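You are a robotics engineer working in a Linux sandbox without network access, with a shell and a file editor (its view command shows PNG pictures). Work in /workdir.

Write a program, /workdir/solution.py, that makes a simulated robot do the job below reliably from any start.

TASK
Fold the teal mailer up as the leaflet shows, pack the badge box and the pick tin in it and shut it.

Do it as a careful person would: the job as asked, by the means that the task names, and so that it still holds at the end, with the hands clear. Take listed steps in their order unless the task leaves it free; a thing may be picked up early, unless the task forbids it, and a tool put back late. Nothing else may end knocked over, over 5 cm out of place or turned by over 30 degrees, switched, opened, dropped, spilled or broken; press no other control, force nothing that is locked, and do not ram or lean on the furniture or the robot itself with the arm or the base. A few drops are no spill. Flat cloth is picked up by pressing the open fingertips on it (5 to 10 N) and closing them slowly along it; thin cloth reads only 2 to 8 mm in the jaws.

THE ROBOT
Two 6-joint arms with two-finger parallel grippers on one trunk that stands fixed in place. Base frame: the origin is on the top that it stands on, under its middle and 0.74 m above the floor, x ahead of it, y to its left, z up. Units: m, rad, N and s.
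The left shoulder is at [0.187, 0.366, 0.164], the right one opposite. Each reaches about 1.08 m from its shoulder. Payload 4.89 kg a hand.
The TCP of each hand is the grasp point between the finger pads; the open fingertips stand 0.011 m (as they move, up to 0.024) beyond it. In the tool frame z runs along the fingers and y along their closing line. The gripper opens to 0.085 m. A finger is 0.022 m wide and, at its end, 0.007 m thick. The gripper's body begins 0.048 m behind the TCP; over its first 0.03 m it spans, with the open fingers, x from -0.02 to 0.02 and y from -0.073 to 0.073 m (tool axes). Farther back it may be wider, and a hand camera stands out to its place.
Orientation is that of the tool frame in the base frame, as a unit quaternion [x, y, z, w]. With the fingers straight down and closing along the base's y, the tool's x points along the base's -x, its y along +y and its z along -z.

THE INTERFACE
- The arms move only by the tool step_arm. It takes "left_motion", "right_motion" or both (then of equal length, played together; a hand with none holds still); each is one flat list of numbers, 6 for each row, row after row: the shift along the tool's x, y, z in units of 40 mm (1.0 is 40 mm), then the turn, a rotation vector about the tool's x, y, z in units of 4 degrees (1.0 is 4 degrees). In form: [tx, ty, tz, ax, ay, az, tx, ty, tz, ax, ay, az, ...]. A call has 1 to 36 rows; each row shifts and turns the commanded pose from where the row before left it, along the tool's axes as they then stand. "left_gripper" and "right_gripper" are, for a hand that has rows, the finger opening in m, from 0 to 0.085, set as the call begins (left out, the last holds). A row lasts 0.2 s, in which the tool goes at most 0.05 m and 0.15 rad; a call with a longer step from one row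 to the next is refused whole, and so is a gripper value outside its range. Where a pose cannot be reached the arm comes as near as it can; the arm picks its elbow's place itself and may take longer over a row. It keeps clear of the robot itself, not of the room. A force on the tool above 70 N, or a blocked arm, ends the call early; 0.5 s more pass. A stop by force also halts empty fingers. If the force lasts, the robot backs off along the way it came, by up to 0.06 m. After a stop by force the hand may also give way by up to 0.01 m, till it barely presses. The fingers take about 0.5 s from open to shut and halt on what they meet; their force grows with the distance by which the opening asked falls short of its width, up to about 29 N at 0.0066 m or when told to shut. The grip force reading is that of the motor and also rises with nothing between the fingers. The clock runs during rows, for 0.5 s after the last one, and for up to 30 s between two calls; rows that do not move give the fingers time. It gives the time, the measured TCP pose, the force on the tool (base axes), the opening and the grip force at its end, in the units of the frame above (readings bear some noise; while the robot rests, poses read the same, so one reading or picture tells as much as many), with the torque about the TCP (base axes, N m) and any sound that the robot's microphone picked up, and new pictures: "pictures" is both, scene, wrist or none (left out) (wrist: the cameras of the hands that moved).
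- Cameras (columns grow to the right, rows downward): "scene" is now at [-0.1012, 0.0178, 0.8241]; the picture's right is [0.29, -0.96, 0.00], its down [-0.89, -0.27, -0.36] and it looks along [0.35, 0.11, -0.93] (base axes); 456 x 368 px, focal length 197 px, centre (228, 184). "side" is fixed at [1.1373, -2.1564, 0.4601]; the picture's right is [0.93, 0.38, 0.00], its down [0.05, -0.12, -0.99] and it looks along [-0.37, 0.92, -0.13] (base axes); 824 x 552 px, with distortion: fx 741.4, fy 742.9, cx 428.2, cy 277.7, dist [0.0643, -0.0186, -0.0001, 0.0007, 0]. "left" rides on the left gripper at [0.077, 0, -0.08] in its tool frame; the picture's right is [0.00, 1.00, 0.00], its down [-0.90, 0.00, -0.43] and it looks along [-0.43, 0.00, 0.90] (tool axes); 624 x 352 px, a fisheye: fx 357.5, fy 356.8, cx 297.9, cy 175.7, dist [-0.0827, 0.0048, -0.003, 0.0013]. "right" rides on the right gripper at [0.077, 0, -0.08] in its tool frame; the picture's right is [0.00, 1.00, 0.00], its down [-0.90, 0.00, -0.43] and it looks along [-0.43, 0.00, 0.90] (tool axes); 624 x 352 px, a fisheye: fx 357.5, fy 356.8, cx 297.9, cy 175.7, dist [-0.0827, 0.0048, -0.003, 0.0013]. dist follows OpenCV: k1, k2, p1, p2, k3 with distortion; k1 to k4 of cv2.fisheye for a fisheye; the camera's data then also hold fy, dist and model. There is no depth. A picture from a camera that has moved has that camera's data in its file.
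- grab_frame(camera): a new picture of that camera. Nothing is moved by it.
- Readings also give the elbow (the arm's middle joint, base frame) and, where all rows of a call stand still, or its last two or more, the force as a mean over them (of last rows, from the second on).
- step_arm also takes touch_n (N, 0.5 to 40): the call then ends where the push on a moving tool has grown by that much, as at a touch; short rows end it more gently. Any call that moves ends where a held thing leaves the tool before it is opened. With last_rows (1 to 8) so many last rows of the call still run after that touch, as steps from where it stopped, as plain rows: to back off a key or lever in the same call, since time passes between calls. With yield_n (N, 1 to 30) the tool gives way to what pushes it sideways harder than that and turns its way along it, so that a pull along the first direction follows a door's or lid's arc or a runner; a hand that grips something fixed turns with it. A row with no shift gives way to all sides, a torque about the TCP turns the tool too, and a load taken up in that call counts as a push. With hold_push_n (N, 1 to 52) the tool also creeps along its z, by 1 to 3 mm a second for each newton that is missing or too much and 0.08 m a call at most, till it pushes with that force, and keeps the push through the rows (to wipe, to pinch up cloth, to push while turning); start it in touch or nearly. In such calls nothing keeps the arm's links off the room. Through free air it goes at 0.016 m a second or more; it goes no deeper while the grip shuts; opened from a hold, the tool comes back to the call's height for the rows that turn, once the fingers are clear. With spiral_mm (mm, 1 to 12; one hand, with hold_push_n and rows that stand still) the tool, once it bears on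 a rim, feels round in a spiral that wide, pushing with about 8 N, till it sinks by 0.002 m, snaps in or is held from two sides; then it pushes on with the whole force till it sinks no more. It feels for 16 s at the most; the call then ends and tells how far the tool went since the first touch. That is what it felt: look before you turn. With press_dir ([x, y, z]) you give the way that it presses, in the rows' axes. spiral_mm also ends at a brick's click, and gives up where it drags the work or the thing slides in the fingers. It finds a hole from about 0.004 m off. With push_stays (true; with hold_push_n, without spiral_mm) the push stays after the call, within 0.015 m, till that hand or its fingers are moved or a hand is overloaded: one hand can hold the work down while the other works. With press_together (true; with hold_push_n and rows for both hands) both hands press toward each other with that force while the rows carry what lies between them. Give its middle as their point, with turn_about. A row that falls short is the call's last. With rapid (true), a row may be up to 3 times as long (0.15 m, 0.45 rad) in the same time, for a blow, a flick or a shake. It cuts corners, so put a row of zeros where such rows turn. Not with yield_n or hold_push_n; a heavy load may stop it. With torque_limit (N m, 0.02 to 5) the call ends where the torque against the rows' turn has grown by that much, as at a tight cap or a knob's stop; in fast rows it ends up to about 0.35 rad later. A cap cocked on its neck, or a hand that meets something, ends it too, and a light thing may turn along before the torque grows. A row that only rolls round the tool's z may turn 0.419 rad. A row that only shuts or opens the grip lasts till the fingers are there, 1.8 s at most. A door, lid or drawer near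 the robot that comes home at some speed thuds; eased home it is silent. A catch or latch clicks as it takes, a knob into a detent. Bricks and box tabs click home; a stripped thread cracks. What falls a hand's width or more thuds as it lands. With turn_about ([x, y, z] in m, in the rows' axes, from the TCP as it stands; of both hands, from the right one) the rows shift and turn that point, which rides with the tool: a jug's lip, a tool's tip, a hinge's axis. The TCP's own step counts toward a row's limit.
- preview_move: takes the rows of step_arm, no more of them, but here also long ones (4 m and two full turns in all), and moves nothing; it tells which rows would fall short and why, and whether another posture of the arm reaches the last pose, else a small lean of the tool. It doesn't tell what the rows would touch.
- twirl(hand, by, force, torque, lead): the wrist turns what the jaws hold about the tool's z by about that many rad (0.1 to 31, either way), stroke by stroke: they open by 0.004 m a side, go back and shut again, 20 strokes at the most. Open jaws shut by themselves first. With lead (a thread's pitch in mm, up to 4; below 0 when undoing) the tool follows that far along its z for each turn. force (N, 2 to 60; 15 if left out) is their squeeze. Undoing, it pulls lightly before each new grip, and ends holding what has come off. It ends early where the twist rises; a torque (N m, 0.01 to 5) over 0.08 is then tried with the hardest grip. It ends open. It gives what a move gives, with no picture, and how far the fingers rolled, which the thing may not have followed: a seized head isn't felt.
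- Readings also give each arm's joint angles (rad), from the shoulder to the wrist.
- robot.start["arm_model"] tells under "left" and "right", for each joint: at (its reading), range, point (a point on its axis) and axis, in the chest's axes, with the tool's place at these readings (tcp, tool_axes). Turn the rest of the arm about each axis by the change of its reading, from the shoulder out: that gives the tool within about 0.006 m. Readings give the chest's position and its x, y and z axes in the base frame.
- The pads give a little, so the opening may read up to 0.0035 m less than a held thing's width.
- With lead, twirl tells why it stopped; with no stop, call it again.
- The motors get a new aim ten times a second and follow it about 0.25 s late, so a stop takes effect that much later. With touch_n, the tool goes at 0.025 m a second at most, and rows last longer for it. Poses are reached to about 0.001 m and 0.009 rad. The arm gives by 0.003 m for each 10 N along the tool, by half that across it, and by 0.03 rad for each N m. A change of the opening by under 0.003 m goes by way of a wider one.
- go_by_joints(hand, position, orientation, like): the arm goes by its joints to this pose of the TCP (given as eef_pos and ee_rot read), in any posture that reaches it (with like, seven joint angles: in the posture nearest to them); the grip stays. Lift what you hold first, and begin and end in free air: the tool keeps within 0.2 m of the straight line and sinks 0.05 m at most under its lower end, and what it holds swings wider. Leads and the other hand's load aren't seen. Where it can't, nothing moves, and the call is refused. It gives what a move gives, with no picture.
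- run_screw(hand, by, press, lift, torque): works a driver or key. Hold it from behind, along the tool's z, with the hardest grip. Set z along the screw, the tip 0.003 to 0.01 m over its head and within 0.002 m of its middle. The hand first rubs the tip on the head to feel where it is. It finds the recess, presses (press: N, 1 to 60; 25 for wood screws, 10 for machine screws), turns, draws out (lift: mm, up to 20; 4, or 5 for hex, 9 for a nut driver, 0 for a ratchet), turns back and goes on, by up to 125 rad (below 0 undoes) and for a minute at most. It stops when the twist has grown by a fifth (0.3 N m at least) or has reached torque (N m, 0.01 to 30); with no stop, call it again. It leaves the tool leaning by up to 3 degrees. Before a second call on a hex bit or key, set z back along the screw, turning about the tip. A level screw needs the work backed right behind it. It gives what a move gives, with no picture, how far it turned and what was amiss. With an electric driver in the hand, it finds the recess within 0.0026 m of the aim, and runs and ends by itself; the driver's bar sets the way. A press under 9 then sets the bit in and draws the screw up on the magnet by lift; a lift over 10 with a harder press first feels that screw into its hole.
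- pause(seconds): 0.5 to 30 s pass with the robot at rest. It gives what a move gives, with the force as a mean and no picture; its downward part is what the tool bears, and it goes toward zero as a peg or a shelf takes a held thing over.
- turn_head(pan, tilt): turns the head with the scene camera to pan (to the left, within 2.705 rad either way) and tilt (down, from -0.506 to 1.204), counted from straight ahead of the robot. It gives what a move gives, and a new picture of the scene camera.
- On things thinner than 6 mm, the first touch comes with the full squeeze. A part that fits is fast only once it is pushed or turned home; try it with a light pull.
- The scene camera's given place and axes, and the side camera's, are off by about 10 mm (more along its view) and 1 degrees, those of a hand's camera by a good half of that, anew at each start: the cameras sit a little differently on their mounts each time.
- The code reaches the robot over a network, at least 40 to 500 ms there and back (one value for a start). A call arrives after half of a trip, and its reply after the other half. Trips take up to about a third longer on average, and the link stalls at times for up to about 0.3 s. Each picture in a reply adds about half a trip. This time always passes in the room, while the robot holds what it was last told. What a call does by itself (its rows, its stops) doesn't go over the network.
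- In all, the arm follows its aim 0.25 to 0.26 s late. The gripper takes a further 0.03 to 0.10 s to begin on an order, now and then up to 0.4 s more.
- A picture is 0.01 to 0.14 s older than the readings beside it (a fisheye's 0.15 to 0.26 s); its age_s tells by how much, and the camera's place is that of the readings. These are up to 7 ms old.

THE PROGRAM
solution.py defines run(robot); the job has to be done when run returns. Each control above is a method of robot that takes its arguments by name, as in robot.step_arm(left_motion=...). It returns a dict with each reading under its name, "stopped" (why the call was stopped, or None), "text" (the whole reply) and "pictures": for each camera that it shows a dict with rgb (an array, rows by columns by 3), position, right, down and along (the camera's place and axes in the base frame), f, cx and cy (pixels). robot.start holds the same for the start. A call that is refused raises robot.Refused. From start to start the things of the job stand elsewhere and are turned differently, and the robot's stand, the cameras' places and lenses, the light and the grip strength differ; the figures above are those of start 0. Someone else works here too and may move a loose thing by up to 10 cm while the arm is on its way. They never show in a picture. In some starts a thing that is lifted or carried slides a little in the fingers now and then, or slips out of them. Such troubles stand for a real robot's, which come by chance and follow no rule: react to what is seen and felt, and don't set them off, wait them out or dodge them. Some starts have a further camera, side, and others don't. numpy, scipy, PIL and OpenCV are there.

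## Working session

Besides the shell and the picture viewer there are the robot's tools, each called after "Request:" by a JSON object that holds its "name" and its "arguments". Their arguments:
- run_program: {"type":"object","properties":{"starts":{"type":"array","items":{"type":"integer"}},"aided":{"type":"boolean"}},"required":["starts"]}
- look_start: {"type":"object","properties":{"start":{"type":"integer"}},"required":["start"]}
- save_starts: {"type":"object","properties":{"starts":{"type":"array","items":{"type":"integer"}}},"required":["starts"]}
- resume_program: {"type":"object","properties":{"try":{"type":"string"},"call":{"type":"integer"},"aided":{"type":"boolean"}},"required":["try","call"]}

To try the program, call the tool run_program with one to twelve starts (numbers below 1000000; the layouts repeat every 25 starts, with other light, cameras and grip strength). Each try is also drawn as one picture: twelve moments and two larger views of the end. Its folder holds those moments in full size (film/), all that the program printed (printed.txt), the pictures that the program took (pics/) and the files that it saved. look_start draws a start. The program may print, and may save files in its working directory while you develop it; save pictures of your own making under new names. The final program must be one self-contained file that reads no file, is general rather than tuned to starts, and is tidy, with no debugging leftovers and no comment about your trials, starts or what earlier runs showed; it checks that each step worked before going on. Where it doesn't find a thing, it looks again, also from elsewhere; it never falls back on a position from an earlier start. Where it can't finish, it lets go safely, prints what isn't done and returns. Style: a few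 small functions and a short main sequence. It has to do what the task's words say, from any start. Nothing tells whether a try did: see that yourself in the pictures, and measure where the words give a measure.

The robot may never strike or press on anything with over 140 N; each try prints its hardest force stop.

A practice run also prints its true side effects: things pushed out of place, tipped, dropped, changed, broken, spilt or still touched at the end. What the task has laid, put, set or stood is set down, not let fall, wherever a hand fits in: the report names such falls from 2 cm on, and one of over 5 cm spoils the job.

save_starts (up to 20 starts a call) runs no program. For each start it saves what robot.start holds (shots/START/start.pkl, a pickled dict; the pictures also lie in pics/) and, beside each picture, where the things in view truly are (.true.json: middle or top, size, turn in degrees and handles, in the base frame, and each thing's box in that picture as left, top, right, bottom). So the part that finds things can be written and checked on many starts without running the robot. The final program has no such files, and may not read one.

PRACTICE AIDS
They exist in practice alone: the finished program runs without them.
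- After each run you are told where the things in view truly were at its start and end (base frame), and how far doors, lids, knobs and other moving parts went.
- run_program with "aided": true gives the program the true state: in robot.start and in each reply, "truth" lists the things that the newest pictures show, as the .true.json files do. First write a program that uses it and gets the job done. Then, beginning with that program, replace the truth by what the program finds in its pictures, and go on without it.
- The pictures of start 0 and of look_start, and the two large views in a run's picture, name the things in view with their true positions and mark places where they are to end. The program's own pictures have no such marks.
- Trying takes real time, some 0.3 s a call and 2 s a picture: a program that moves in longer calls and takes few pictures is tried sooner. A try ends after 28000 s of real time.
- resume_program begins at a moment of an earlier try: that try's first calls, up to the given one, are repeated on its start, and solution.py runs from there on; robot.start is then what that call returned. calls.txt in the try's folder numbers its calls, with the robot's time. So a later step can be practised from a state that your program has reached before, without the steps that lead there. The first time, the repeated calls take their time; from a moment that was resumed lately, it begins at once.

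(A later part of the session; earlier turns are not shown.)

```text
truly, at the start (base frame, m): teal mailer middle [0.26, -0.001, 0.002], turned 97.0 degrees; badge box middle [0.138, -0.275, 0.009], turned -149.0 degrees; teal mailer inside top [0.257, -0.002, 0.003], turned 97.0 degrees; pick tin middle [0.171, 0.342, 0.008], turned -4.0 degrees; teal mailer left front ear middle [0.354, -0.093, 0.002], turned to -0.0 degrees (shut 90.0, open 0.0); teal mailer right front ear middle [0.327, 0.111, 0.002], turned to -0.0 degrees (shut 90.0, open 0.0); teal mailer left inner wall middle [0.284, -0.178, 0.002], turned to 0.0 degrees (shut 90.0, open 0.0); teal mailer front wall middle [0.341, 0.01, 0.002], turned to -0.0 degrees (shut 90.0, open 0.0); teal mailer left wall top middle [0.279, -0.146, 0.002], turned to 0.0 degrees (shut 90.0, open 0.0); teal mailer left outer wall middle [0.275, -0.113, 0.002], turned to -0.0 degrees (shut 90.0, open 0.0); teal mailer right inner wall middle [0.237, 0.176, 0.002], turned to 0.0 degrees (shut 90.0, open 0.0); teal mailer right wall top middle [0.242, 0.144, 0.002], turned to 0.0 degrees (shut 90.0, open 0.0); teal mailer right outer wall middle [0.246, 0.111, 0.002], turned to -0.0 degrees (shut 90.0, open 0.0)
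truly, at the end (base frame, m): teal mailer middle [0.53, 0.179, -0.737], turned 114.0 degrees; badge box middle [0.138, -0.275, 0.009], turned -149.0 degrees; teal mailer inside top [0.533, 0.181, -0.739], turned 114.0 degrees; pick tin middle [0.171, 0.342, 0.008], turned -4.0 degrees
truly, parts that move: teal mailer left front ear turns from 90 (shut) to 0 (open) degrees: -0 at the start, -0 to 0.4 on the way, 0.4 at the end; teal mailer right front ear turns from 90 (shut) to 0 (open) degrees: -0 at the start, -0 to 0.1 on the way, 0.1 at the end; teal mailer left inner wall turns from 90 (shut) to 0 (open) degrees: 0 at the start, 0 to 0 on the way, 0 at the end; teal mailer front wall turns from 90 (shut) to 0 (open) degrees: -0 at the start, -0 to 20.3 on the way, 6.6 at the end; teal mailer left wall top turns from 90 (shut) to 0 (open) degrees: 0 at the start, 0 to 0.8 on the way, 0.8 at the end; teal mailer left outer wall turns from 90 (shut) to 0 (open) degrees: -0 at the start, -0 to 1 on the way, 1 at the end; teal mailer right inner wall turns from 90 (shut) to 0 (open) degrees: 0 at the start, 0 to 0.8 on the way, 0.4 at the end; teal mailer right wall top turns from 90 (shut) to 0 (open) degrees: 0 at the start, 0 to 4.3 on the way, 0.8 at the end
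survey 10 (0.258 0.004 98) err(5.6 2.2 0.3) leaflet (-0.245 0.110 73) badge(0.154 -0.269 31) pick (0.193 0.339 -180) pan (-170 170) (-170 170) | cal 8 err(0.3 -0.7 0.2) (98 97 98 97 97 96 98 99)
55 slide r65 -> 97% () err(-0.1 -0.3 0.3) (0.275 0.044 55)
73 tuck l24 -> 98% (60) err(0.1 -0.1 -0.1) tuck=45
SOUND heard: thud
108 ? l5 NOFIT 0% (0) err(-21.8 287.6 -59.3) NOFIT 0% (0) err(-21.8 287.6 -59.3) NOFIT 0% (0) err(-21.8 287.6 -59.3)
Not done: front and what follows.
[the mailer could not be measured]
real 527 sim 415 calls 153

start 1608: the program ran to its end; ended at 1211 s after 562 calls; force stops 0; side effects: none; picture: runs/084_start1608/film.png
truly, at the start (base frame, m): teal mailer middle [0.282, 0.072, 0.002], turned 101.0 degrees; badge box middle [0.181, -0.293, 0.009], turned 105.0 degrees; teal mailer inside top [0.278, 0.071, 0.003], turned 101.0 degrees; pick tin middle [0.253, 0.346, 0.008], turned 60.0 degrees; teal mailer left front ear middle [0.381, -0.013, 0.002], turned to -0.0 degrees (shut 90.0, open 0.0); teal mailer left inner wall middle [0.317, -0.102, 0.002], turned to 0.0 degrees (shut 90.0, open 0.0); teal mailer left wall top middle [0.311, -0.071, 0.002], turned to 0.0 degrees (shut 90.0, open 0.0); teal mailer left outer wall middle [0.304, -0.039, 0.002], turned to -0.0 degrees (shut 90.0, open 0.0); teal mailer front wall middle [0.362, 0.088, 0.002], turned to 0.0 degrees (shut 90.0, open 0.0); teal mailer left back ear middle [0.223, -0.045, 0.002], turned to 0.0 degrees (shut 90.0, open 0.0); teal mailer right front ear middle [0.34, 0.189, 0.002], turned to -0.0 degrees (shut 90.0, open 0.0)
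truly, at the end (base frame, m): teal mailer middle [0.314, 0.112, 0.002], turned 77.0 degrees; badge box middle [0.322, 0.11, 0.012], turned 77.0 degrees; teal mailer inside top [0.31, 0.113, 0.003], turned 77.0 degrees; pick tin middle [0.321, 0.109, 0.028], turned -103.0 degrees; teal mailer left wall top middle [0.296, 0.034, 0.06], turned to 93.3 degrees (shut 90.0, open 0.0); teal mailer right wall top middle [0.332, 0.19, 0.06], turned to 94.0 degrees (shut 90.0, open 0.0); teal mailer left front ear middle [0.327, 0.027, 0.031], turned to 89.4 degrees (shut 90.0, open 0.0); teal mailer right front ear middle [0.363, 0.183, 0.031], turned to 89.4 degrees (shut 90.0, open 0.0); teal mailer left lid wing middle [0.297, 0.044, 0.037], turned to 96.3 degrees (shut 90.0, open 0.0); teal mailer left outer wall middle [0.295, 0.03, 0.031], turned to 89.5 degrees (shut 90.0, open 0.0); teal mailer right lid wing middle [0.329, 0.179, 0.037], turned to 97.4 degrees (shut 90.0, open 0.0); teal mailer left inner wall middle [0.297, 0.037, 0.031], turned to 86.0 degrees (shut 90.0, open 0.0); teal mailer right outer wall middle [0.333, 0.193, 0.031], turned to 89.5 degrees (shut 90.0, open 0.0); teal mailer lid middle [0.314, 0.112, 0.058], turned to 91.3 degrees (shut 90.0, open 0.0); teal mailer right inner wall middle [0.331, 0.186, 0.031], turned to 85.3 degrees (shut 90.0, open 0.0); teal mailer front wall middle [0.367, 0.1, 0.031], turned to 85.5 degrees (shut 90.0, open 0.0)
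truly, parts that move: teal mailer left front ear turns from 90 (shut) to 0 (open) degrees: -0 at the start, -27.8 to 164.2 on the way, 89.4 at the end; teal mailer left inner wall turns from 90 (shut) to 0 (open) degrees: 0 at the start, 0 to 109 on the way, 86 at the end; teal mailer left wall top turns from 90 (shut) to 0 (open) degrees: 0 at the start, -0.9 to 94.7 on the way, 93.3 at the end; teal mailer left outer wall turns from 90 (shut) to 0 (open) degrees: -0 at the start, -1 to 90.2 on the way, 89.5 at the end; teal mailer front wall turns from 90 (shut) to 0 (open) degrees: 0 at the start, 0 to 148.6 on the way, 85.5 at the end; teal mailer left back ear turns from 90 (shut) to 0 (open) degrees: 0 at the start, -28.6 to 160.4 on the way, 89.4 at the end; teal mailer right front ear turns from 90 (shut) to 0 (open) degrees: -0 at the start, -27.8 to 162.4 on the way, 89.4 at the end; teal mailer right outer wall turns from 90 (shut) to 0 (open) degrees: -0 at the start, -0.2 to 90.4 on the way, 89.5 at the end
survey 10 (0.283 0.075 102) err(2.6 -1.5 0.5) leaflet (-0.203 0.120 85) badge(0.181 -0.298 104) pick (0.255 0.350 60) pan (-170 170) (-170 170) | cal 8 err(-0.7 -0.7 0.1) (98 98 97 97 97 97 98 98)
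55 slide r59 -> 98% () err(-0.8 -0.5 0.2) (0.314 0.104 67)
75 tuck l21 -> 98% (58) err(-0.9 0.2 0.2) tuck=43
110 B l34 -> 98% (1) err(-0.8 -0.6 -0.1) B=86 tuck=13 eB+=-14 eB-=-13
142 F r41 -> 98% (93) err(-0.7 0.1 0.2) tuck14/11 F=85 eF+=-10 eF-=-8
177 eB+ l22 -> 96% (23) err(-0.7 -0.3 0.0) tuck14/11 eB+=80
198 eB- r20 -> 84% (21) err(-0.4 -0.2 0.2) eB-=81
223 eF+ l15 -> 94% (9) err(-0.7 0.6 0.1) eF+=83
246 eF- r44 -> 95% (8) err(-0.6 0.5 0.3) eF-83/87 eF-=83
267 wall+ l16 -> 94% (96 2) err(-0.6 0.8 0.5) eF-82/86 F=84 B=84 L+
326 slide l78 -> 94% () err(-1.0 0.6 0.3) eF-83/86 (0.315 0.106 77)
343 wall- r28 -> 95% (100 0) err(-0.6 0.8 -0.0) F=85 B=86 L-
394 pack badge l (0.181 -0.298 104) to box -> 87% () err(-0.9 1.2 0.1) packed 1 badge(1 -9 12 0 0) pick (218 113 8 -17 0)
430 pack pick  r (0.261 0.338 62) to box -> 87% () err(-1.0 0.9 0.2) packed 2 badge(1 -9 12 -0 0) pick (1 -8 28 -0 0)
461 w+ l40 -> 88% (31) err(-0.6 0.6 -0.1) w+=97
486 w- r73 -> 86% (30) err(-0.5 0.7 -0.1) w-=96
508 bend r46 -> 88% (55) err(-0.9 0.7 -0.0) tuck56/60 tuck=56
534 shut r30 -> 94% (42 0) err(-1.0 0.9 -0.0) lid=91 tuck=88
The mailer is folded, packed and shut.
real 1916 sim 1210 calls 562

start 1712: the program ran to its end; ended at 1308 s after 658 calls; force stops 0; side effects: none; picture: runs/084_start1712/film.png
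truly, at the start (base frame, m): teal mailer middle [0.234, -0.022, 0.002], turned 96.0 degrees; badge box middle [0.133, -0.303, 0.009], turned 33.0 degrees; teal mailer inside top [0.23, -0.023, 0.003], turned 96.0 degrees; pick tin middle [0.177, 0.366, 0.008], turned -170.0 degrees; teal mailer right front ear middle [0.303, 0.089, 0.002], turned to -0.0 degrees (shut 90.0, open 0.0); teal mailer front wall middle [0.315, -0.013, 0.002], turned to 0.0 degrees (shut 90.0, open 0.0); teal mailer right inner wall middle [0.215, 0.155, 0.002], turned to 0.0 degrees (shut 90.0, open 0.0); teal mailer right wall top middle [0.218, 0.123, 0.002], turned to 0.0 degrees (shut 90.0, open 0.0); teal mailer right outer wall middle [0.222, 0.09, 0.002], turned to -0.0 degrees (shut 90.0, open 0.0)
truly, at the end (base frame, m): teal mailer middle [0.29, -0.035, 0.002], turned 91.0 degrees; badge box middle [0.299, -0.033, 0.012], turned -90.0 degrees; teal mailer inside top [0.286, -0.035, 0.003], turned 91.0 degrees; pick tin middle [0.299, -0.037, 0.028], turned -89.0 degrees; teal mailer left wall top middle [0.291, -0.115, 0.061], turned to 88.6 degrees (shut 90.0, open 0.0); teal mailer right wall top middle [0.289, 0.045, 0.06], turned to 93.1 degrees (shut 90.0, open 0.0); teal mailer left front ear middle [0.322, -0.115, 0.031], turned to 89.4 degrees (shut 90.0, open 0.0); teal mailer right front ear middle [0.32, 0.045, 0.031], turned to 89.4 degrees (shut 90.0, open 0.0); teal mailer left lid wing middle [0.29, -0.106, 0.037], turned to 93.9 degrees (shut 90.0, open 0.0); teal mailer left outer wall middle [0.291, -0.119, 0.031], turned to 89.5 degrees (shut 90.0, open 0.0); teal mailer right lid wing middle [0.288, 0.034, 0.037], turned to 96.3 degrees (shut 90.0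, open 0.0); teal mailer left inner wall middle [0.291, -0.112, 0.032], turned to 90.7 degrees (shut 90.0, open 0.0); teal mailer right outer wall middle [0.289, 0.048, 0.031], turned to 89.5 degrees (shut 90.0, open 0.0); teal mailer lid middle [0.29, -0.035, 0.058], turned to 91.3 degrees (shut 90.0, open 0.0); teal mailer right inner wall middle [0.289, 0.041, 0.031], turned to 86.2 degrees (shut 90.0, open 0.0); teal mailer front wall middle [0.344, -0.035, 0.031], turned to 86.1 degrees (shut 90.0, open 0.0)
truly, parts that move: teal mailer right front ear turns from 90 (shut) to 0 (open) degrees: -0 at the start, -27.8 to 166.6 on the way, 89.4 at the end; teal mailer front wall turns from 90 (shut) to 0 (open) degrees: 0 at the start, 0 to 148.8 on the way, 86.1 at the end; teal mailer right inner wall turns from 90 (shut) to 0 (open) degrees: 0 at the start, 0 to 109.8 on the way, 86.2 at the end; teal mailer right wall top turns from 90 (shut) to 0 (open) degrees: 0 at the start, -0.8 to 94 on the way, 93.1 at the end; teal mailer right outer wall turns from 90 (shut) to 0 (open) degrees: -0 at the start, -0.2 to 90.4 on the way, 89.5 at the end; teal mailer left front ear turns from 90 (shut) to 0 (open) degrees: -0 at the start, -27.8 to 161.4 on the way, 89.4 at the end; teal mailer left outer wall turns from 90 (shut) to 0 (open) degrees: -0 at the start, -0 to 90.4 on the way, 89.5 at the end; teal mailer right back ear turns from 90 (shut) to 0 (open) degrees: 0 at the start, -27.9 to 153.2 on the way, 89.5 at the end
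survey 10 (0.233 -0.019 96) err(3.1 0.3 0.2) leaflet (-0.260 0.095 105) badge(0.140 -0.303 34) pick (0.176 0.370 11) pan (-170 170) (-170 170) | cal 8 err(-0.7 -1.6 0.4) (97 97 97 97 99 97 97 99)
53 slide r44 -> 96% () err(-2.1 -1.3 0.5) (0.267 -0.035 123)
74 tuck r33 -> 98% (64) err(-1.2 -0.6 0.3) tuck=45
109 B r22 -> 98% (0) err(-1.7 -1.2 0.4) tuck15/12 B=86 tuck=15 eB+=-13 eB-=-13
143 F r22 -> 97% (94) err(-1.7 -0.1 0.6) tuck15/12 F=86 eF+=-11 eF-=-10
181 eB- r38 -> 81% (21) err(-1.7 -0.8 0.4) tuck15/12 eF--8/-12 eB-=77
203 eF+ l37 -> 95% (8) err(-1.1 -1.1 0.5) tuck16/12 eF+=85
226 eF- r19 -> 97% (7) err(-1.9 -0.4 0.5) tuck15/12 eF-81/85 eF-=81
249 slide l76 -> 96% () err(-0.1 -1.3 0.7) eF-80/85 (0.286 -0.040 68)
266 eB+ l26 -> 94% (23) err(-0.5 -1.7 0.7) eF-81/85 eB+=78
288 wall+ l16 -> 95% (99 2) err(-0.2 -1.0 0.6) eF-81/85 F=85 B=83 L+
348 slide l76 -> 94% () err(-1.1 -0.7 0.8) eF-81/85 (0.288 -0.039 91)
365 wall- r25 -> 95% (102 0) err(-1.4 -1.0 0.7) F=85 B=84 L-
415 pack badge l (0.139 -0.305 31) to (0.060 -0.230 142) -> 95% () err(-1.5 -0.9 0.6) packed 0 badge(-202 218 9 50 0) pick (406 104 8 -81 0)
456 pack badge l (0.082 -0.246 140) to box -> 88% () err(-1.5 -0.6 0.5) packed 1 badge(3 -8 12 -0 0) pick (406 104 8 -81 0)
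492 pack pick  r (0.176 0.370 11) to (0.150 0.250 51) -> 86% () err(-1.6 -0.5 0.4) packed 1 badge(3 -9 12 -0 0) pick (289 135 8 -40 0)
527 pack pick  r (0.152 0.244 50) to box -> 86% () err(-1.4 -0.4 0.5) packed 2 badge(3 -9 12 -0 0) pick (-0 -9 28 -0 0)
560 w+ l74 -> 86% (33) err(-1.2 -0.7 0.4) w+=96
583 w- r54 -> 88% (34) err(-1.4 -0.3 0.1) w-=94
606 bend r51 -> 86% (76) err(-1.1 -0.8 0.3) tuck55/58 tuck=55
631 shut r29 -> 95% (42 0) err(-1.5 -0.5 0.6) lid=91 tuck=88
The mailer is folded, packed and shut.
real 1996 sim 1308 calls 658

start 1814: the program ran to its end; ended at 1042 s after 544 calls; force stops 0; side effects: none; picture: runs/084_start1814/film.png
truly, at the start (base frame, m): teal mailer middle [0.295, -0.065, 0.002], turned 111.0 degrees; badge box middle [0.276, -0.401, 0.009], turned 9.0 degrees; teal mailer inside top [0.292, -0.067, 0.003], turned 111.0 degrees; pick tin middle [0.171, 0.26, 0.008], turned -1.0 degrees; teal mailer left inner wall middle [0.359, -0.232, 0.002], turned to 0.0 degrees (shut 90.0, open 0.0); teal mailer front wall middle [0.372, -0.036, 0.002], turned to 0.0 degrees (shut 90.0, open 0.0); teal mailer right front ear middle [0.334, 0.06, 0.002], turned to -0.0 degrees (shut 90.0, open 0.0); teal mailer left wall top middle [0.347, -0.202, 0.002], turned to 0.0 degrees (shut 90.0, open 0.0); teal mailer left front ear middle [0.407, -0.133, 0.002], turned to -0.0 degrees (shut 90.0, open 0.0); teal mailer left outer wall middle [0.335, -0.171, 0.002], turned to -0.0 degrees (shut 90.0, open 0.0); teal mailer left back ear middle [0.257, -0.19, 0.002], turned to 0.0 degrees (shut 90.0, open 0.0); teal mailer right outer wall middle [0.255, 0.04, 0.002], turned to -0.0 degrees (shut 90.0, open 0.0)
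truly, at the end (base frame, m): teal mailer middle [0.341, -0.095, 0.002], turned 83.0 degrees; badge box middle [0.349, -0.094, 0.012], turned 82.0 degrees; teal mailer inside top [0.337, -0.095, 0.003], turned 83.0 degrees; pick tin middle [0.347, -0.094, 0.028], turned -97.0 degrees; teal mailer left wall top middle [0.331, -0.175, 0.061], turned to 89.9 degrees (shut 90.0, open 0.0); teal mailer right wall top middle [0.351, -0.016, 0.06], turned to 94.1 degrees (shut 90.0, open 0.0); teal mailer left front ear middle [0.362, -0.179, 0.031], turned to 89.4 degrees (shut 90.0, open 0.0); teal mailer right front ear middle [0.382, -0.02, 0.031], turned to 89.4 degrees (shut 90.0, open 0.0); teal mailer left lid wing middle [0.332, -0.165, 0.037], turned to 95.7 degrees (shut 90.0, open 0.0); teal mailer right lid wing middle [0.349, -0.025, 0.037], turned to 94.1 degrees (shut 90.0, open 0.0); teal mailer left outer wall middle [0.331, -0.178, 0.031], turned to 89.5 degrees (shut 90.0, open 0.0); teal mailer right outer wall middle [0.351, -0.012, 0.031], turned to 89.5 degrees (shut 90.0, open 0.0); teal mailer left inner wall middle [0.332, -0.171, 0.032], turned to 89.4 degrees (shut 90.0, open 0.0); teal mailer right inner wall middle [0.35, -0.02, 0.031], turned to 85.2 degrees (shut 90.0, open 0.0); teal mailer lid middle [0.341, -0.095, 0.058], turned to 91.3 degrees (shut 90.0, open 0.0); teal mailer front wall middle [0.395, -0.102, 0.031], turned to 85.9 degrees (shut 90.0, open 0.0)
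truly, parts that move: teal mailer left inner wall turns from 90 (shut) to 0 (open) degrees: 0 at the start, 0 to 110.7 on the way, 89.4 at the end; teal mailer front wall turns from 90 (shut) to 0 (open) degrees: 0 at the start, 0 to 148.7 on the way, 85.9 at the end; teal mailer right front ear turns from 90 (shut) to 0 (open) degrees: -0 at the start, -28.1 to 166.7 on the way, 89.4 at the end; teal mailer left wall top turns from 90 (shut) to 0 (open) degrees: 0 at the start, -0.1 to 95.7 on the way, 89.9 at the end; teal mailer left front ear turns from 90 (shut) to 0 (open) degrees: -0 at the start, -28.1 to 162.7 on the way, 89.4 at the end; teal mailer left outer wall turns from 90 (shut) to 0 (open) degrees: -0 at the start, -0.3 to 90.6 on the way, 89.5 at the end; teal mailer left back ear turns from 90 (shut) to 0 (open) degrees: 0 at the start, -28 to 153.6 on the way, 89.4 at the end; teal mailer right outer wall turns from 90 (shut) to 0 (open) degrees: -0 at the start, -0.2 to 91 on the way, 89.5 at the end
survey 10 (0.298 -0.053 110) err(10.2 -7.0 -0.6) leaflet (-0.220 0.090 83) badge(0.275 -0.388 8) pick (0.161 0.264 -180) pan (-170 170) (-170 170) | cal 8 err(0.3 -0.3 -0.2) (98 98 94 98 99 98 98 98)
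56 tuck r15 -> 98% (64) err(0.5 -0.1 -0.2) tuck=45
88 B r25 -> 97% (0) err(0.2 -0.3 -0.1) B=86 tuck=13 eB+=-13 eB-=-14
118 F r27 -> 97% (93) err(0.4 0.2 0.3) F=85 eF+=-10 eF-=-9
154 eB- r12 -> 85% (21) err(0.7 0.0 0.4) eB-77/80 eB-=77
176 eF+ l42 -> 94% (9) err(0.5 0.9 0.2) tuck15/10 eF+=85
199 eF- r21 -> 96% (4) err(0.9 -0.0 0.3) tuck14/10 eB-77/80 -> 93% (9) err(0.8 0.0 0.2) eF-=87
226 slide l76 -> 96% () err(1.1 0.5 0.1) (0.340 -0.096 83)
243 eB+ l28 -> 94% (23) err(0.4 0.3 0.1) eF+84/74 eB+=80
266 wall+ l16 -> 94% (96 2) err(0.5 1.2 0.3) F=85 B=84 L+
324 wall- r24 -> 96% (101 0) err(0.7 0.8 0.2) F=85 B=85 L-
374 pack badge l (0.271 -0.402 8) to box -> 86% () err(0.5 1.1 0.2) packed 1 badge(3 -9 12 -1 0) pick (333 211 8 -84 0)
409 pack pick  r (0.172 0.261 -180) to box -> 87% () err(0.5 1.2 0.3) packed 2 badge(2 -9 12 -1 0) pick (1 -7 28 0 0)
444 w+ l76 -> 86% (36) err(0.2 1.0 -0.1) w+=94
466 w- r38 -> 84% (27) err(-0.2 1.1 -0.3) w-=96
489 bend r50 -> 84% (72) err(1.0 1.1 -0.1) tuck=58
514 shut r31 -> 92% (42 0) err(0.5 0.5 -0.0) lid=94 tuck=82
The mailer is folded, packed and shut.
real 1740 sim 1042 calls 544

start 1915: the program ran to its end; ended at 1325 s after 638 calls; force stops 1, the hardest at 70 N; side effects: none; picture: runs/084_start1915/film.png
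truly, at the start (base frame, m): teal mailer middle [0.203, -0.005, 0.002], turned 89.0 degrees; badge box middle [0.196, -0.377, 0.009], turned 11.0 degrees; teal mailer inside top [0.199, -0.005, 0.003], turned 89.0 degrees; pick tin middle [0.226, 0.362, 0.008], turned -148.0 degrees; teal mailer right front ear middle [0.285, 0.097, 0.002], turned to -0.0 degrees (shut 90.0, open 0.0); teal mailer left front ear middle [0.283, -0.109, 0.002], turned to -0.0 degrees (shut 90.0, open 0.0); teal mailer front wall middle [0.285, -0.006, 0.002], turned to 0.0 degrees (shut 90.0, open 0.0); teal mailer left inner wall middle [0.201, -0.183, 0.002], turned to 0.0 degrees (shut 90.0, open 0.0); teal mailer left wall top middle [0.202, -0.151, 0.002], turned to 0.0 degrees (shut 90.0, open 0.0); teal mailer left outer wall middle [0.202, -0.118, 0.002], turned to -0.0 degrees (shut 90.0, open 0.0); teal mailer right wall top middle [0.204, 0.141, 0.002], turned to 0.0 degrees (shut 90.0, open 0.0); teal mailer right inner wall middle [0.205, 0.173, 0.002], turned to 0.0 degrees (shut 90.0, open 0.0); teal mailer right outer wall middle [0.204, 0.108, 0.002], turned to -0.0 degrees (shut 90.0, open 0.0)
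truly, at the end (base frame, m): teal mailer middle [0.271, -0.124, 0.002], turned 111.0 degrees; badge box middle [0.276, -0.121, 0.012], turned 110.0 degrees; teal mailer inside top [0.268, -0.125, 0.003], turned 111.0 degrees; pick tin middle [0.278, -0.123, 0.028], turned -69.0 degrees; teal mailer left wall top middle [0.3, -0.199, 0.06], turned to 93.7 degrees (shut 90.0, open 0.0); teal mailer right wall top middle [0.243, -0.049, 0.06], turned to 93.5 degrees (shut 90.0, open 0.0); teal mailer left front ear middle [0.329, -0.188, 0.031], turned to 89.4 degrees (shut 90.0, open 0.0); teal mailer right front ear middle [0.272, -0.038, 0.031], turned to 89.4 degrees (shut 90.0, open 0.0); teal mailer left outer wall middle [0.301, -0.202, 0.031], turned to 89.5 degrees (shut 90.0, open 0.0); teal mailer left lid wing middle [0.292, -0.19, 0.037], turned to 97.7 degrees (shut 90.0, open 0.0); teal mailer left inner wall middle [0.299, -0.195, 0.031], turned to 85.6 degrees (shut 90.0, open 0.0); teal mailer right outer wall middle [0.242, -0.046, 0.031], turned to 89.5 degrees (shut 90.0, open 0.0); teal mailer right lid wing middle [0.243, -0.062, 0.037], turned to 101.4 degrees (shut 90.0, open 0.0); teal mailer right inner wall middle [0.244, -0.052, 0.031], turned to 85.8 degrees (shut 90.0, open 0.0); teal mailer lid middle [0.268, -0.125, 0.058], turned to 94.9 degrees (shut 90.0, open 0.0); teal mailer front wall middle [0.322, -0.105, 0.031], turned to 87.1 degrees (shut 90.0, open 0.0)
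truly, parts that move: teal mailer right front ear turns from 90 (shut) to 0 (open) degrees: -0 at the start, -28 to 167.3 on the way, 89.4 at the end; teal mailer left front ear turns from 90 (shut) to 0 (open) degrees: -0 at the start, -28 to 162 on the way, 89.4 at the end; teal mailer front wall turns from 90 (shut) to 0 (open) degrees: 0 at the start, 0 to 148.7 on the way, 87.1 at the end; teal mailer left inner wall turns from 90 (shut) to 0 (open) degrees: 0 at the start, 0 to 100.9 on the way, 85.6 at the end; teal mailer left wall top turns from 90 (shut) to 0 (open) degrees: 0 at the start, 0 to 94.9 on the way, 93.7 at the end; teal mailer left outer wall turns from 90 (shut) to 0 (open) degrees: -0 at the start, -1.2 to 90.1 on the way, 89.5 at the end; teal mailer right wall top turns from 90 (shut) to 0 (open) degrees: 0 at the start, -0.3 to 94.3 on the way, 93.5 at the end; teal mailer right inner wall turns from 90 (shut) to 0 (open) degrees: 0 at the start, 0 to 109.7 on the way, 85.8 at the end
survey 10 (0.202 -0.003 89) err(2.0 1.0 -0.3) leaflet (-0.203 0.017 98) badge(0.200 -0.376 11) pick (0.226 0.374 34) pan (-170 170) (-170 170) | cal 8 err(0.0 -0.6 0.3) (98 98 97 91 97 96 98 97)
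53 slide r37 -> 97% () err(-0.4 -0.5 0.1) (0.264 -0.061 121)
75 tuck r27 -> 98% (60) err(-0.6 -0.4 0.0) tuck=46
109 B r29 -> 98% (0) err(-0.2 -0.8 0.1) B=86 tuck=14 eB+=-13 eB-=-13
143 F r34 -> 97% (94) err(-0.4 0.3 0.2) F=86 eF+=-11 eF-=-10
181 eB- r30 -> 74% (22) err(0.1 -0.5 0.2) eB-78/81 eB-=78
204 eF+ l45 -> 95% (9) err(-0.4 0.0 0.1) eB-78/81 eF+=86
225 eF- r18 -> 97% (7) err(-0.6 0.3 0.2) eB-78/81 eF-=83
247 slide l76 -> 96% () err(-0.2 0.1 0.3) eF-82/85 (0.298 -0.122 108)
264 eB+ l14 [the left hand stopped: stopped in row 21 (right hand): the force on the tool passed its limit at 70 N (the rea] -> 94% (28) err(-0.6 0.0 0.1) eB+=84
287 wall+ l16 -> 94% (97 2) err(-0.3 0.7 0.4) tuck16/12 eF-82/85 F=85 B=86 L+
350 wall- r38 -> 96% (103 0) err(-0.5 0.9 0.3) tuck16/12 F=85 B=86 L-
401 pack badge l (0.225 -0.373 71) to box [the badge box is not where the hand can pick it up] -> 96% () err(-0.5 0.8 0.3) packed 0 badge(-220 157 9 89 0) pick (497 -24 8 -70 0)
421 pack badge l (0.196 -0.377 12) to (0.090 -0.250 62) -> 97% () err(-0.5 0.9 0.4) packed 0 badge(-51 235 9 -41 0) pick (512 -37 8 -71 0)
455 slide l76 -> 97% () err(-0.2 1.0 0.4) tuck16/12 (0.274 -0.124 110)
472 pack badge l (0.089 -0.257 60) to box -> 87% () err(-0.5 1.2 0.4) packed 1 badge(1 -6 12 -1 0) pick (470 -131 8 -79 0)
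505 pack pick  r (0.226 0.358 32) to box -> 87% () err(-0.6 1.2 0.1) packed 2 badge(1 -6 12 -0 0) pick (-1 -7 28 -0 0)
536 w+ l34 -> 89% (28) err(-0.3 0.9 0.1) w+=102
561 w- r13 -> 86% (29) err(-1.2 0.8 0.5) w-=98
584 bend r50 -> 87% (42) err(-0.4 0.8 0.0) tuck56/60 tuck=56
611 shut r31 -> 94% (44 0) err(-0.6 1.0 0.3) lid91/95 lid=91 tuck=88
The mailer is folded, packed and shut.
real 1998 sim 1325 calls 638

start 2016: the program ran to its end; ended at 1552 s after 692 calls; force stops 0; side effects: none; picture: runs/084_start2016/film.png
truly, at the start (base frame, m): teal mailer middle [0.255, -0.002, 0.002], turned 92.0 degrees; badge box middle [0.157, -0.269, 0.009], turned -92.0 degrees; teal mailer inside top [0.251, -0.002, 0.003], turned 92.0 degrees; pick tin middle [0.263, 0.46, 0.008], turned 27.0 degrees; teal mailer left front ear middle [0.34, -0.102, 0.002], turned to -0.0 degrees (shut 90.0, open 0.0); teal mailer left inner wall middle [0.263, -0.18, 0.002], turned to 0.0 degrees (shut 90.0, open 0.0); teal mailer front wall middle [0.337, 0.001, 0.002], turned to 0.0 degrees (shut 90.0, open 0.0); teal mailer left wall top middle [0.261, -0.148, 0.002], turned to 0.0 degrees (shut 90.0, open 0.0); teal mailer left outer wall middle [0.26, -0.115, 0.002], turned to -0.0 degrees (shut 90.0, open 0.0)
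truly, at the end (base frame, m): teal mailer middle [0.346, 0.094, 0.002], turned 93.0 degrees; badge box middle [0.353, 0.097, 0.012], turned -88.0 degrees; teal mailer inside top [0.342, 0.094, 0.003], turned 93.0 degrees; pick tin middle [0.353, 0.095, 0.028], turned -87.0 degrees; teal mailer tuck flap middle [0.403, 0.097, 0.125], turned to 23.7 degrees (shut 90.0, open 0.0); teal mailer right lid wing middle [0.346, 0.164, 0.073], turned to 96.3 degrees (shut 90.0, open 0.0); teal mailer left lid wing middle [0.353, 0.024, 0.073], turned to 93.7 degrees (shut 90.0, open 0.0); teal mailer right wall top middle [0.343, 0.174, 0.06], turned to 92.8 degrees (shut 90.0, open 0.0); teal mailer left wall top middle [0.35, 0.014, 0.06], turned to 92.7 degrees (shut 90.0, open 0.0); teal mailer right front ear middle [0.375, 0.175, 0.032], turned to 89.4 degrees (shut 90.0, open 0.0); teal mailer lid middle [0.337, 0.093, 0.09], turned to 53.3 degrees (shut 90.0, open 0.0); teal mailer left front ear middle [0.382, 0.015, 0.032], turned to 89.4 degrees (shut 90.0, open 0.0); teal mailer right outer wall middle [0.343, 0.177, 0.031], turned to 89.5 degrees (shut 90.0, open 0.0); teal mailer right inner wall middle [0.343, 0.17, 0.031], turned to 86.5 degrees (shut 90.0, open 0.0); teal mailer front wall middle [0.402, 0.096, 0.031], turned to 84.4 degrees (shut 90.0, open 0.0); teal mailer left outer wall middle [0.35, 0.01, 0.031], turned to 89.5 degrees (shut 90.0, open 0.0)
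truly, parts that move: teal mailer left front ear turns from 90 (shut) to 0 (open) degrees: -0 at the start, -27.3 to 163.1 on the way, 89.4 at the end; teal mailer left inner wall turns from 90 (shut) to 0 (open) degrees: 0 at the start, 0 to 109.7 on the way, 86.6 at the end; teal mailer front wall turns from 90 (shut) to 0 (open) degrees: 0 at the start, 0 to 148.4 on the way, 84.4 at the end; teal mailer left wall top turns from 90 (shut) to 0 (open) degrees: 0 at the start, 0 to 94.7 on the way, 92.7 at the end; teal mailer left outer wall turns from 90 (shut) to 0 (open) degrees: -0 at the start, -0.3 to 90.3 on the way, 89.5 at the end; teal mailer right front ear turns from 90 (shut) to 0 (open) degrees: -0 at the start, -27.3 to 171.6 on the way, 89.4 at the end; teal mailer right outer wall turns from 90 (shut) to 0 (open) degrees: -0 at the start, -0.7 to 90.4 on the way, 89.5 at the end; teal mailer right wall top turns from 90 (shut) to 0 (open) degrees: 0 at the start, -0.5 to 93.8 on the way, 92.8 at the end
survey 10 (0.261 0.005 93) err(7.2 -6.2 0.5) leaflet (-0.155 0.085 90) badge(0.167 -0.280 90) pick (0.274 0.423 27) pan (-170 170) (-170 170) | cal 8 err(-0.3 -0.3 0.3) (97 98 96 96 97 97 97 97)
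52 slide r32 -> 96% () err(-0.5 -0.8 0.1) (0.316 0.026 71)
72 tuck l18 -> 97% (53) err(-0.1 -0.1 0.0) tuck=41
100 B l3 -> 98% (0) err(0.4 -0.6 0.1) B=86 tuck=13 eB+=-13 eB-=-13
134 F r41 -> 97% (94) err(0.6 0.4 0.1) F=85 eF+=-10 eF-=-9
169 eB+ l25 -> 88% (22) err(0.1 -0.4 -0.2) eB+=79
192 eF+ l24 -> 96% (9) err(0.1 0.1 0.2) eF+=88
213 eF- r50 -> 94% (8) err(0.4 -0.1 0.3) eF-82/85 eF-=82
234 slide l59 -> 96% () err(0.0 -0.0 0.3) eF-81/85 (0.360 0.051 98)
251 slide l77 -> 96% () err(0.8 0.3 0.1) eF-81/85 eF+87/90 (0.347 0.092 93)
269 eB- r22 -> 93% (21) err(0.1 0.2 0.3) eF-76/79 eB-77/81 eB-=77
287 wall+ l16 -> 94% (96 2) err(0.5 0.5 0.6) eF-76/79 F=84 B=84 L+
345 wall- r40 -> 95% (102 0) err(0.2 0.5 0.1) F=85 B=84 L-
390 pack badge l (0.159 -0.271 88) to box -> 86% () err(0.5 0.7 -0.0) packed 1 badge(2 -7 12 0 0) pick (372 65 8 -66 0)
423 pack pick  l (0.264 0.457 28) to (0.320 0.370 104) -> 87% () err(0.5 0.5 0.0) packed 1 badge(2 -7 12 0 0) pick (278 13 8 11 0)
457 pack pick  l (0.322 0.365 104) to box -> 86% () err(0.1 0.7 0.1) packed 2 badge(2 -7 12 0 0) pick (1 -8 28 0 0)
489 w+ l44 -> 86% (36) err(-0.4 0.4 -0.1) w+=96
510 w- r77 -> 87% (37) err(-0.7 0.7 0.1) w-=94
532 bend r51 -> 85% (69) err(-0.2 0.4 0.4) tuck58/61 tuck=58
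556 shut r31 -> 66% (28 0) err(0.3 0.9 0.1) tuck91/50 lid70/51 lid=70 tuck=91
583 press l70 -> 69% (29 10) err(0.1 0.5 0.2) tuck83/36 lid68/52 lid=68 tuck=83
602 press l70 -> 68% (29 40) err(-0.0 0.4 0.4) tuck82/29 lid75/53 lid=75 tuck=82
621 press l70 -> 66% (28 3) err(-0.0 0.6 -0.1) tuck90/26 lid65/53 lid=65 tuck=90
639 press l70 -> 68% (28 40) err(0.1 0.1 0.2) tuck82/24 lid75/53 lid=75 tuck=82
656 press l70 -> 67% (27 40) err(0.3 0.4 0.1) tuck81/24 lid75/53 lid=75 tuck=81
674 press l70 -> 68% (28 40) err(0.3 0.2 0.3) tuck82/24 lid75/53 lid=75 tuck=82
Not done: press and what follows.
[the step 'press' does not succeed]
real 2321 sim 1552 calls 692

start 2121: the program ran to its end; ended at 1233 s after 595 calls; force stops 1, the hardest at 70 N; side effects: none; picture: runs/084_start2121/film.png
truly, at the start (base frame, m): teal mailer middle [0.263, 0.097, 0.002], turned 81.0 degrees; badge box middle [0.156, -0.272, 0.009], turned -163.0 degrees; teal mailer inside top [0.259, 0.098, 0.003], turned 81.0 degrees; pick tin middle [0.289, 0.423, 0.008], turned 90.0 degrees; teal mailer left front ear middle [0.327, -0.017, 0.002], turned to -0.0 degrees (shut 90.0, open 0.0); teal mailer front wall middle [0.344, 0.085, 0.002], turned to 0.0 degrees (shut 90.0, open 0.0); teal mailer right front ear middle [0.358, 0.186, 0.002], turned to -0.0 degrees (shut 90.0, open 0.0); teal mailer left outer wall middle [0.246, -0.015, 0.002], turned to -0.0 degrees (shut 90.0, open 0.0); teal mailer left wall top middle [0.241, -0.047, 0.002], turned to 0.0 degrees (shut 90.0, open 0.0); teal mailer left inner wall middle [0.236, -0.079, 0.002], turned to 0.0 degrees (shut 90.0, open 0.0)
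truly, at the end (base frame, m): teal mailer middle [0.299, 0.147, 0.002], turned 62.0 degrees; badge box middle [0.305, 0.144, 0.012], turned -118.0 degrees; teal mailer inside top [0.296, 0.149, 0.003], turned 62.0 degrees; pick tin middle [0.306, 0.144, 0.028], turned -118.0 degrees; teal mailer left wall top middle [0.261, 0.077, 0.06], turned to 92.9 degrees (shut 90.0, open 0.0); teal mailer right wall top middle [0.338, 0.218, 0.06], turned to 94.0 degrees (shut 90.0, open 0.0); teal mailer left front ear middle [0.289, 0.062, 0.031], turned to 89.4 degrees (shut 90.0, open 0.0); teal mailer right front ear middle [0.366, 0.203, 0.031], turned to 89.4 degrees (shut 90.0, open 0.0); teal mailer left lid wing middle [0.267, 0.088, 0.037], turned to 101.8 degrees (shut 90.0, open 0.0); teal mailer right lid wing middle [0.332, 0.209, 0.037], turned to 96.1 degrees (shut 90.0, open 0.0); teal mailer left outer wall middle [0.26, 0.074, 0.031], turned to 89.5 degrees (shut 90.0, open 0.0); teal mailer right outer wall middle [0.339, 0.221, 0.031], turned to 89.5 degrees (shut 90.0, open 0.0); teal mailer left inner wall middle [0.263, 0.08, 0.031], turned to 86.4 degrees (shut 90.0, open 0.0); teal mailer right inner wall middle [0.336, 0.215, 0.031], turned to 85.3 degrees (shut 90.0, open 0.0); teal mailer lid middle [0.299, 0.147, 0.058], turned to 91.3 degrees (shut 90.0, open 0.0); teal mailer front wall middle [0.348, 0.121, 0.031], turned to 85.3 degrees (shut 90.0, open 0.0)
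truly, parts that move: teal mailer left front ear turns from 90 (shut) to 0 (open) degrees: -0 at the start, -29.1 to 162.4 on the way, 89.4 at the end; teal mailer front wall turns from 90 (shut) to 0 (open) degrees: 0 at the start, 0 to 149.1 on the way, 85.3 at the end; teal mailer right front ear turns from 90 (shut) to 0 (open) degrees: -0 at the start, -29.1 to 158.1 on the way, 89.4 at the end; teal mailer left outer wall turns from 90 (shut) to 0 (open) degrees: -0 at the start, -0.2 to 91.1 on the way, 89.5 at the end; teal mailer left wall top turns from 90 (shut) to 0 (open) degrees: 0 at the start, -0.6 to 95.6 on the way, 92.9 at the end; teal mailer left inner wall turns from 90 (shut) to 0 (open) degrees: 0 at the start, 0 to 110.1 on the way, 86.4 at the end; teal mailer right outer wall turns from 90 (shut) to 0 (open) degrees: -0 at the start, -0.2 to 90.5 on the way, 89.5 at the end; teal mailer right wall top turns from 90 (shut) to 0 (open) degrees: 0 at the start, 0 to 95.2 on the way, 94 at the end
survey 10 (0.260 0.090 82) err(-7.3 1.9 0.7) leaflet (-0.215 0.068 86) badge(0.157 -0.283 18) pick (0.279 0.413 90) pan (-170 170) (-170 170) | cal 8 err(-0.4 -0.2 0.1) (97 98 95 94 99 97 96 98)
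54 tuck l28 -> 97% (54) err(-0.2 0.0 0.2) tuck=48
92 B l32 -> 98% (0) err(-0.8 -0.3 0.0) B=86 tuck=13 eB+=-13 eB-=-13
126 F r28 -> 96% (93) err(-0.6 0.6 0.1) F=86 eF+=-9 eF-=-10
163 eF+ l8 -> 96% (9) err(-1.0 0.3 0.1) tuck13/10 eF+79/83 eF+=79
184 eF- r26 -> 97% (6) err(-0.6 0.2 0.2) eF-=82
207 slide l96 -> 97% () err(-0.8 0.4 0.1) tuck14/10 eF+79/83 (0.321 0.137 65)
224 eB+ l23 -> 96% (21) err(-0.9 0.1 0.1) tuck14/10 eF+77/80 eB+=79
246 eB- r30 [the right hand stopped: stopped in row 20 (left hand): the force on the tool passed its limit at 70 N (the rea] -> 94% (21) err(-0.2 0.2 0.4) eF-82/85 eB-=77
269 wall+ l16 -> 94% (95 3) err(-1.0 0.6 0.6) tuck15/11 eF-82/85 F=83 B=83 L+
326 wall- r38 [the right hand slid off the card] -> 94% (28 3 54) err(-0.5 1.0 0.5) tuck14/11 eF-81/85 i-9/25 F=83 B=83 eF-=81 eB-=77 t-=15 i-=9
353 wall- r38 [the right hand stopped: stopped in row 4 (right hand): the force on the tool changed by as much as was asked; ] -> 88% (24 1 46) err(-1.0 0.9 0.5) i-12/26 t-21/8 F=83 B=84 eF-=81 eB-=80 o-=44 t-=21 i-=12
380 slide l72 -> 83% () err(-1.1 0.6 0.2) i-12/26 t-25/8 eF-82/86 (0.300 0.146 61)
396 wall- r28 -> 95% (100 0) err(-0.3 0.9 0.3) F=85 B=85 L-
434 pack badge l (0.157 -0.273 18) to box -> 86% () err(-0.3 0.7 0.6) packed 1 badge(0 -8 12 -0 0) pick (236 141 8 29 0)
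464 pack pick  r (0.289 0.422 90) to box -> 87% () err(-0.5 0.8 0.5) packed 2 badge(1 -8 12 -0 0) pick (1 -8 28 -0 0)
494 w+ l27 -> 88% (30) err(-0.3 0.1 0.3) w+=96
518 w- r35 -> 88% (28) err(-0.2 0.6 0.3) w-=102
542 bend r22 -> 90% (62) err(0.1 0.5 0.3) tuck58/61 tuck=58
568 shut l27 -> 92% (42 0) err(-0.1 0.3 -0.1) lid=94 tuck=82
The mailer is folded, packed and shut.
real 2031 sim 1232 calls 595

start 2222: the program ran to its end; ended at 1224 s after 593 calls; force stops 0; side effects: none; picture: runs/084_start2222/film.png
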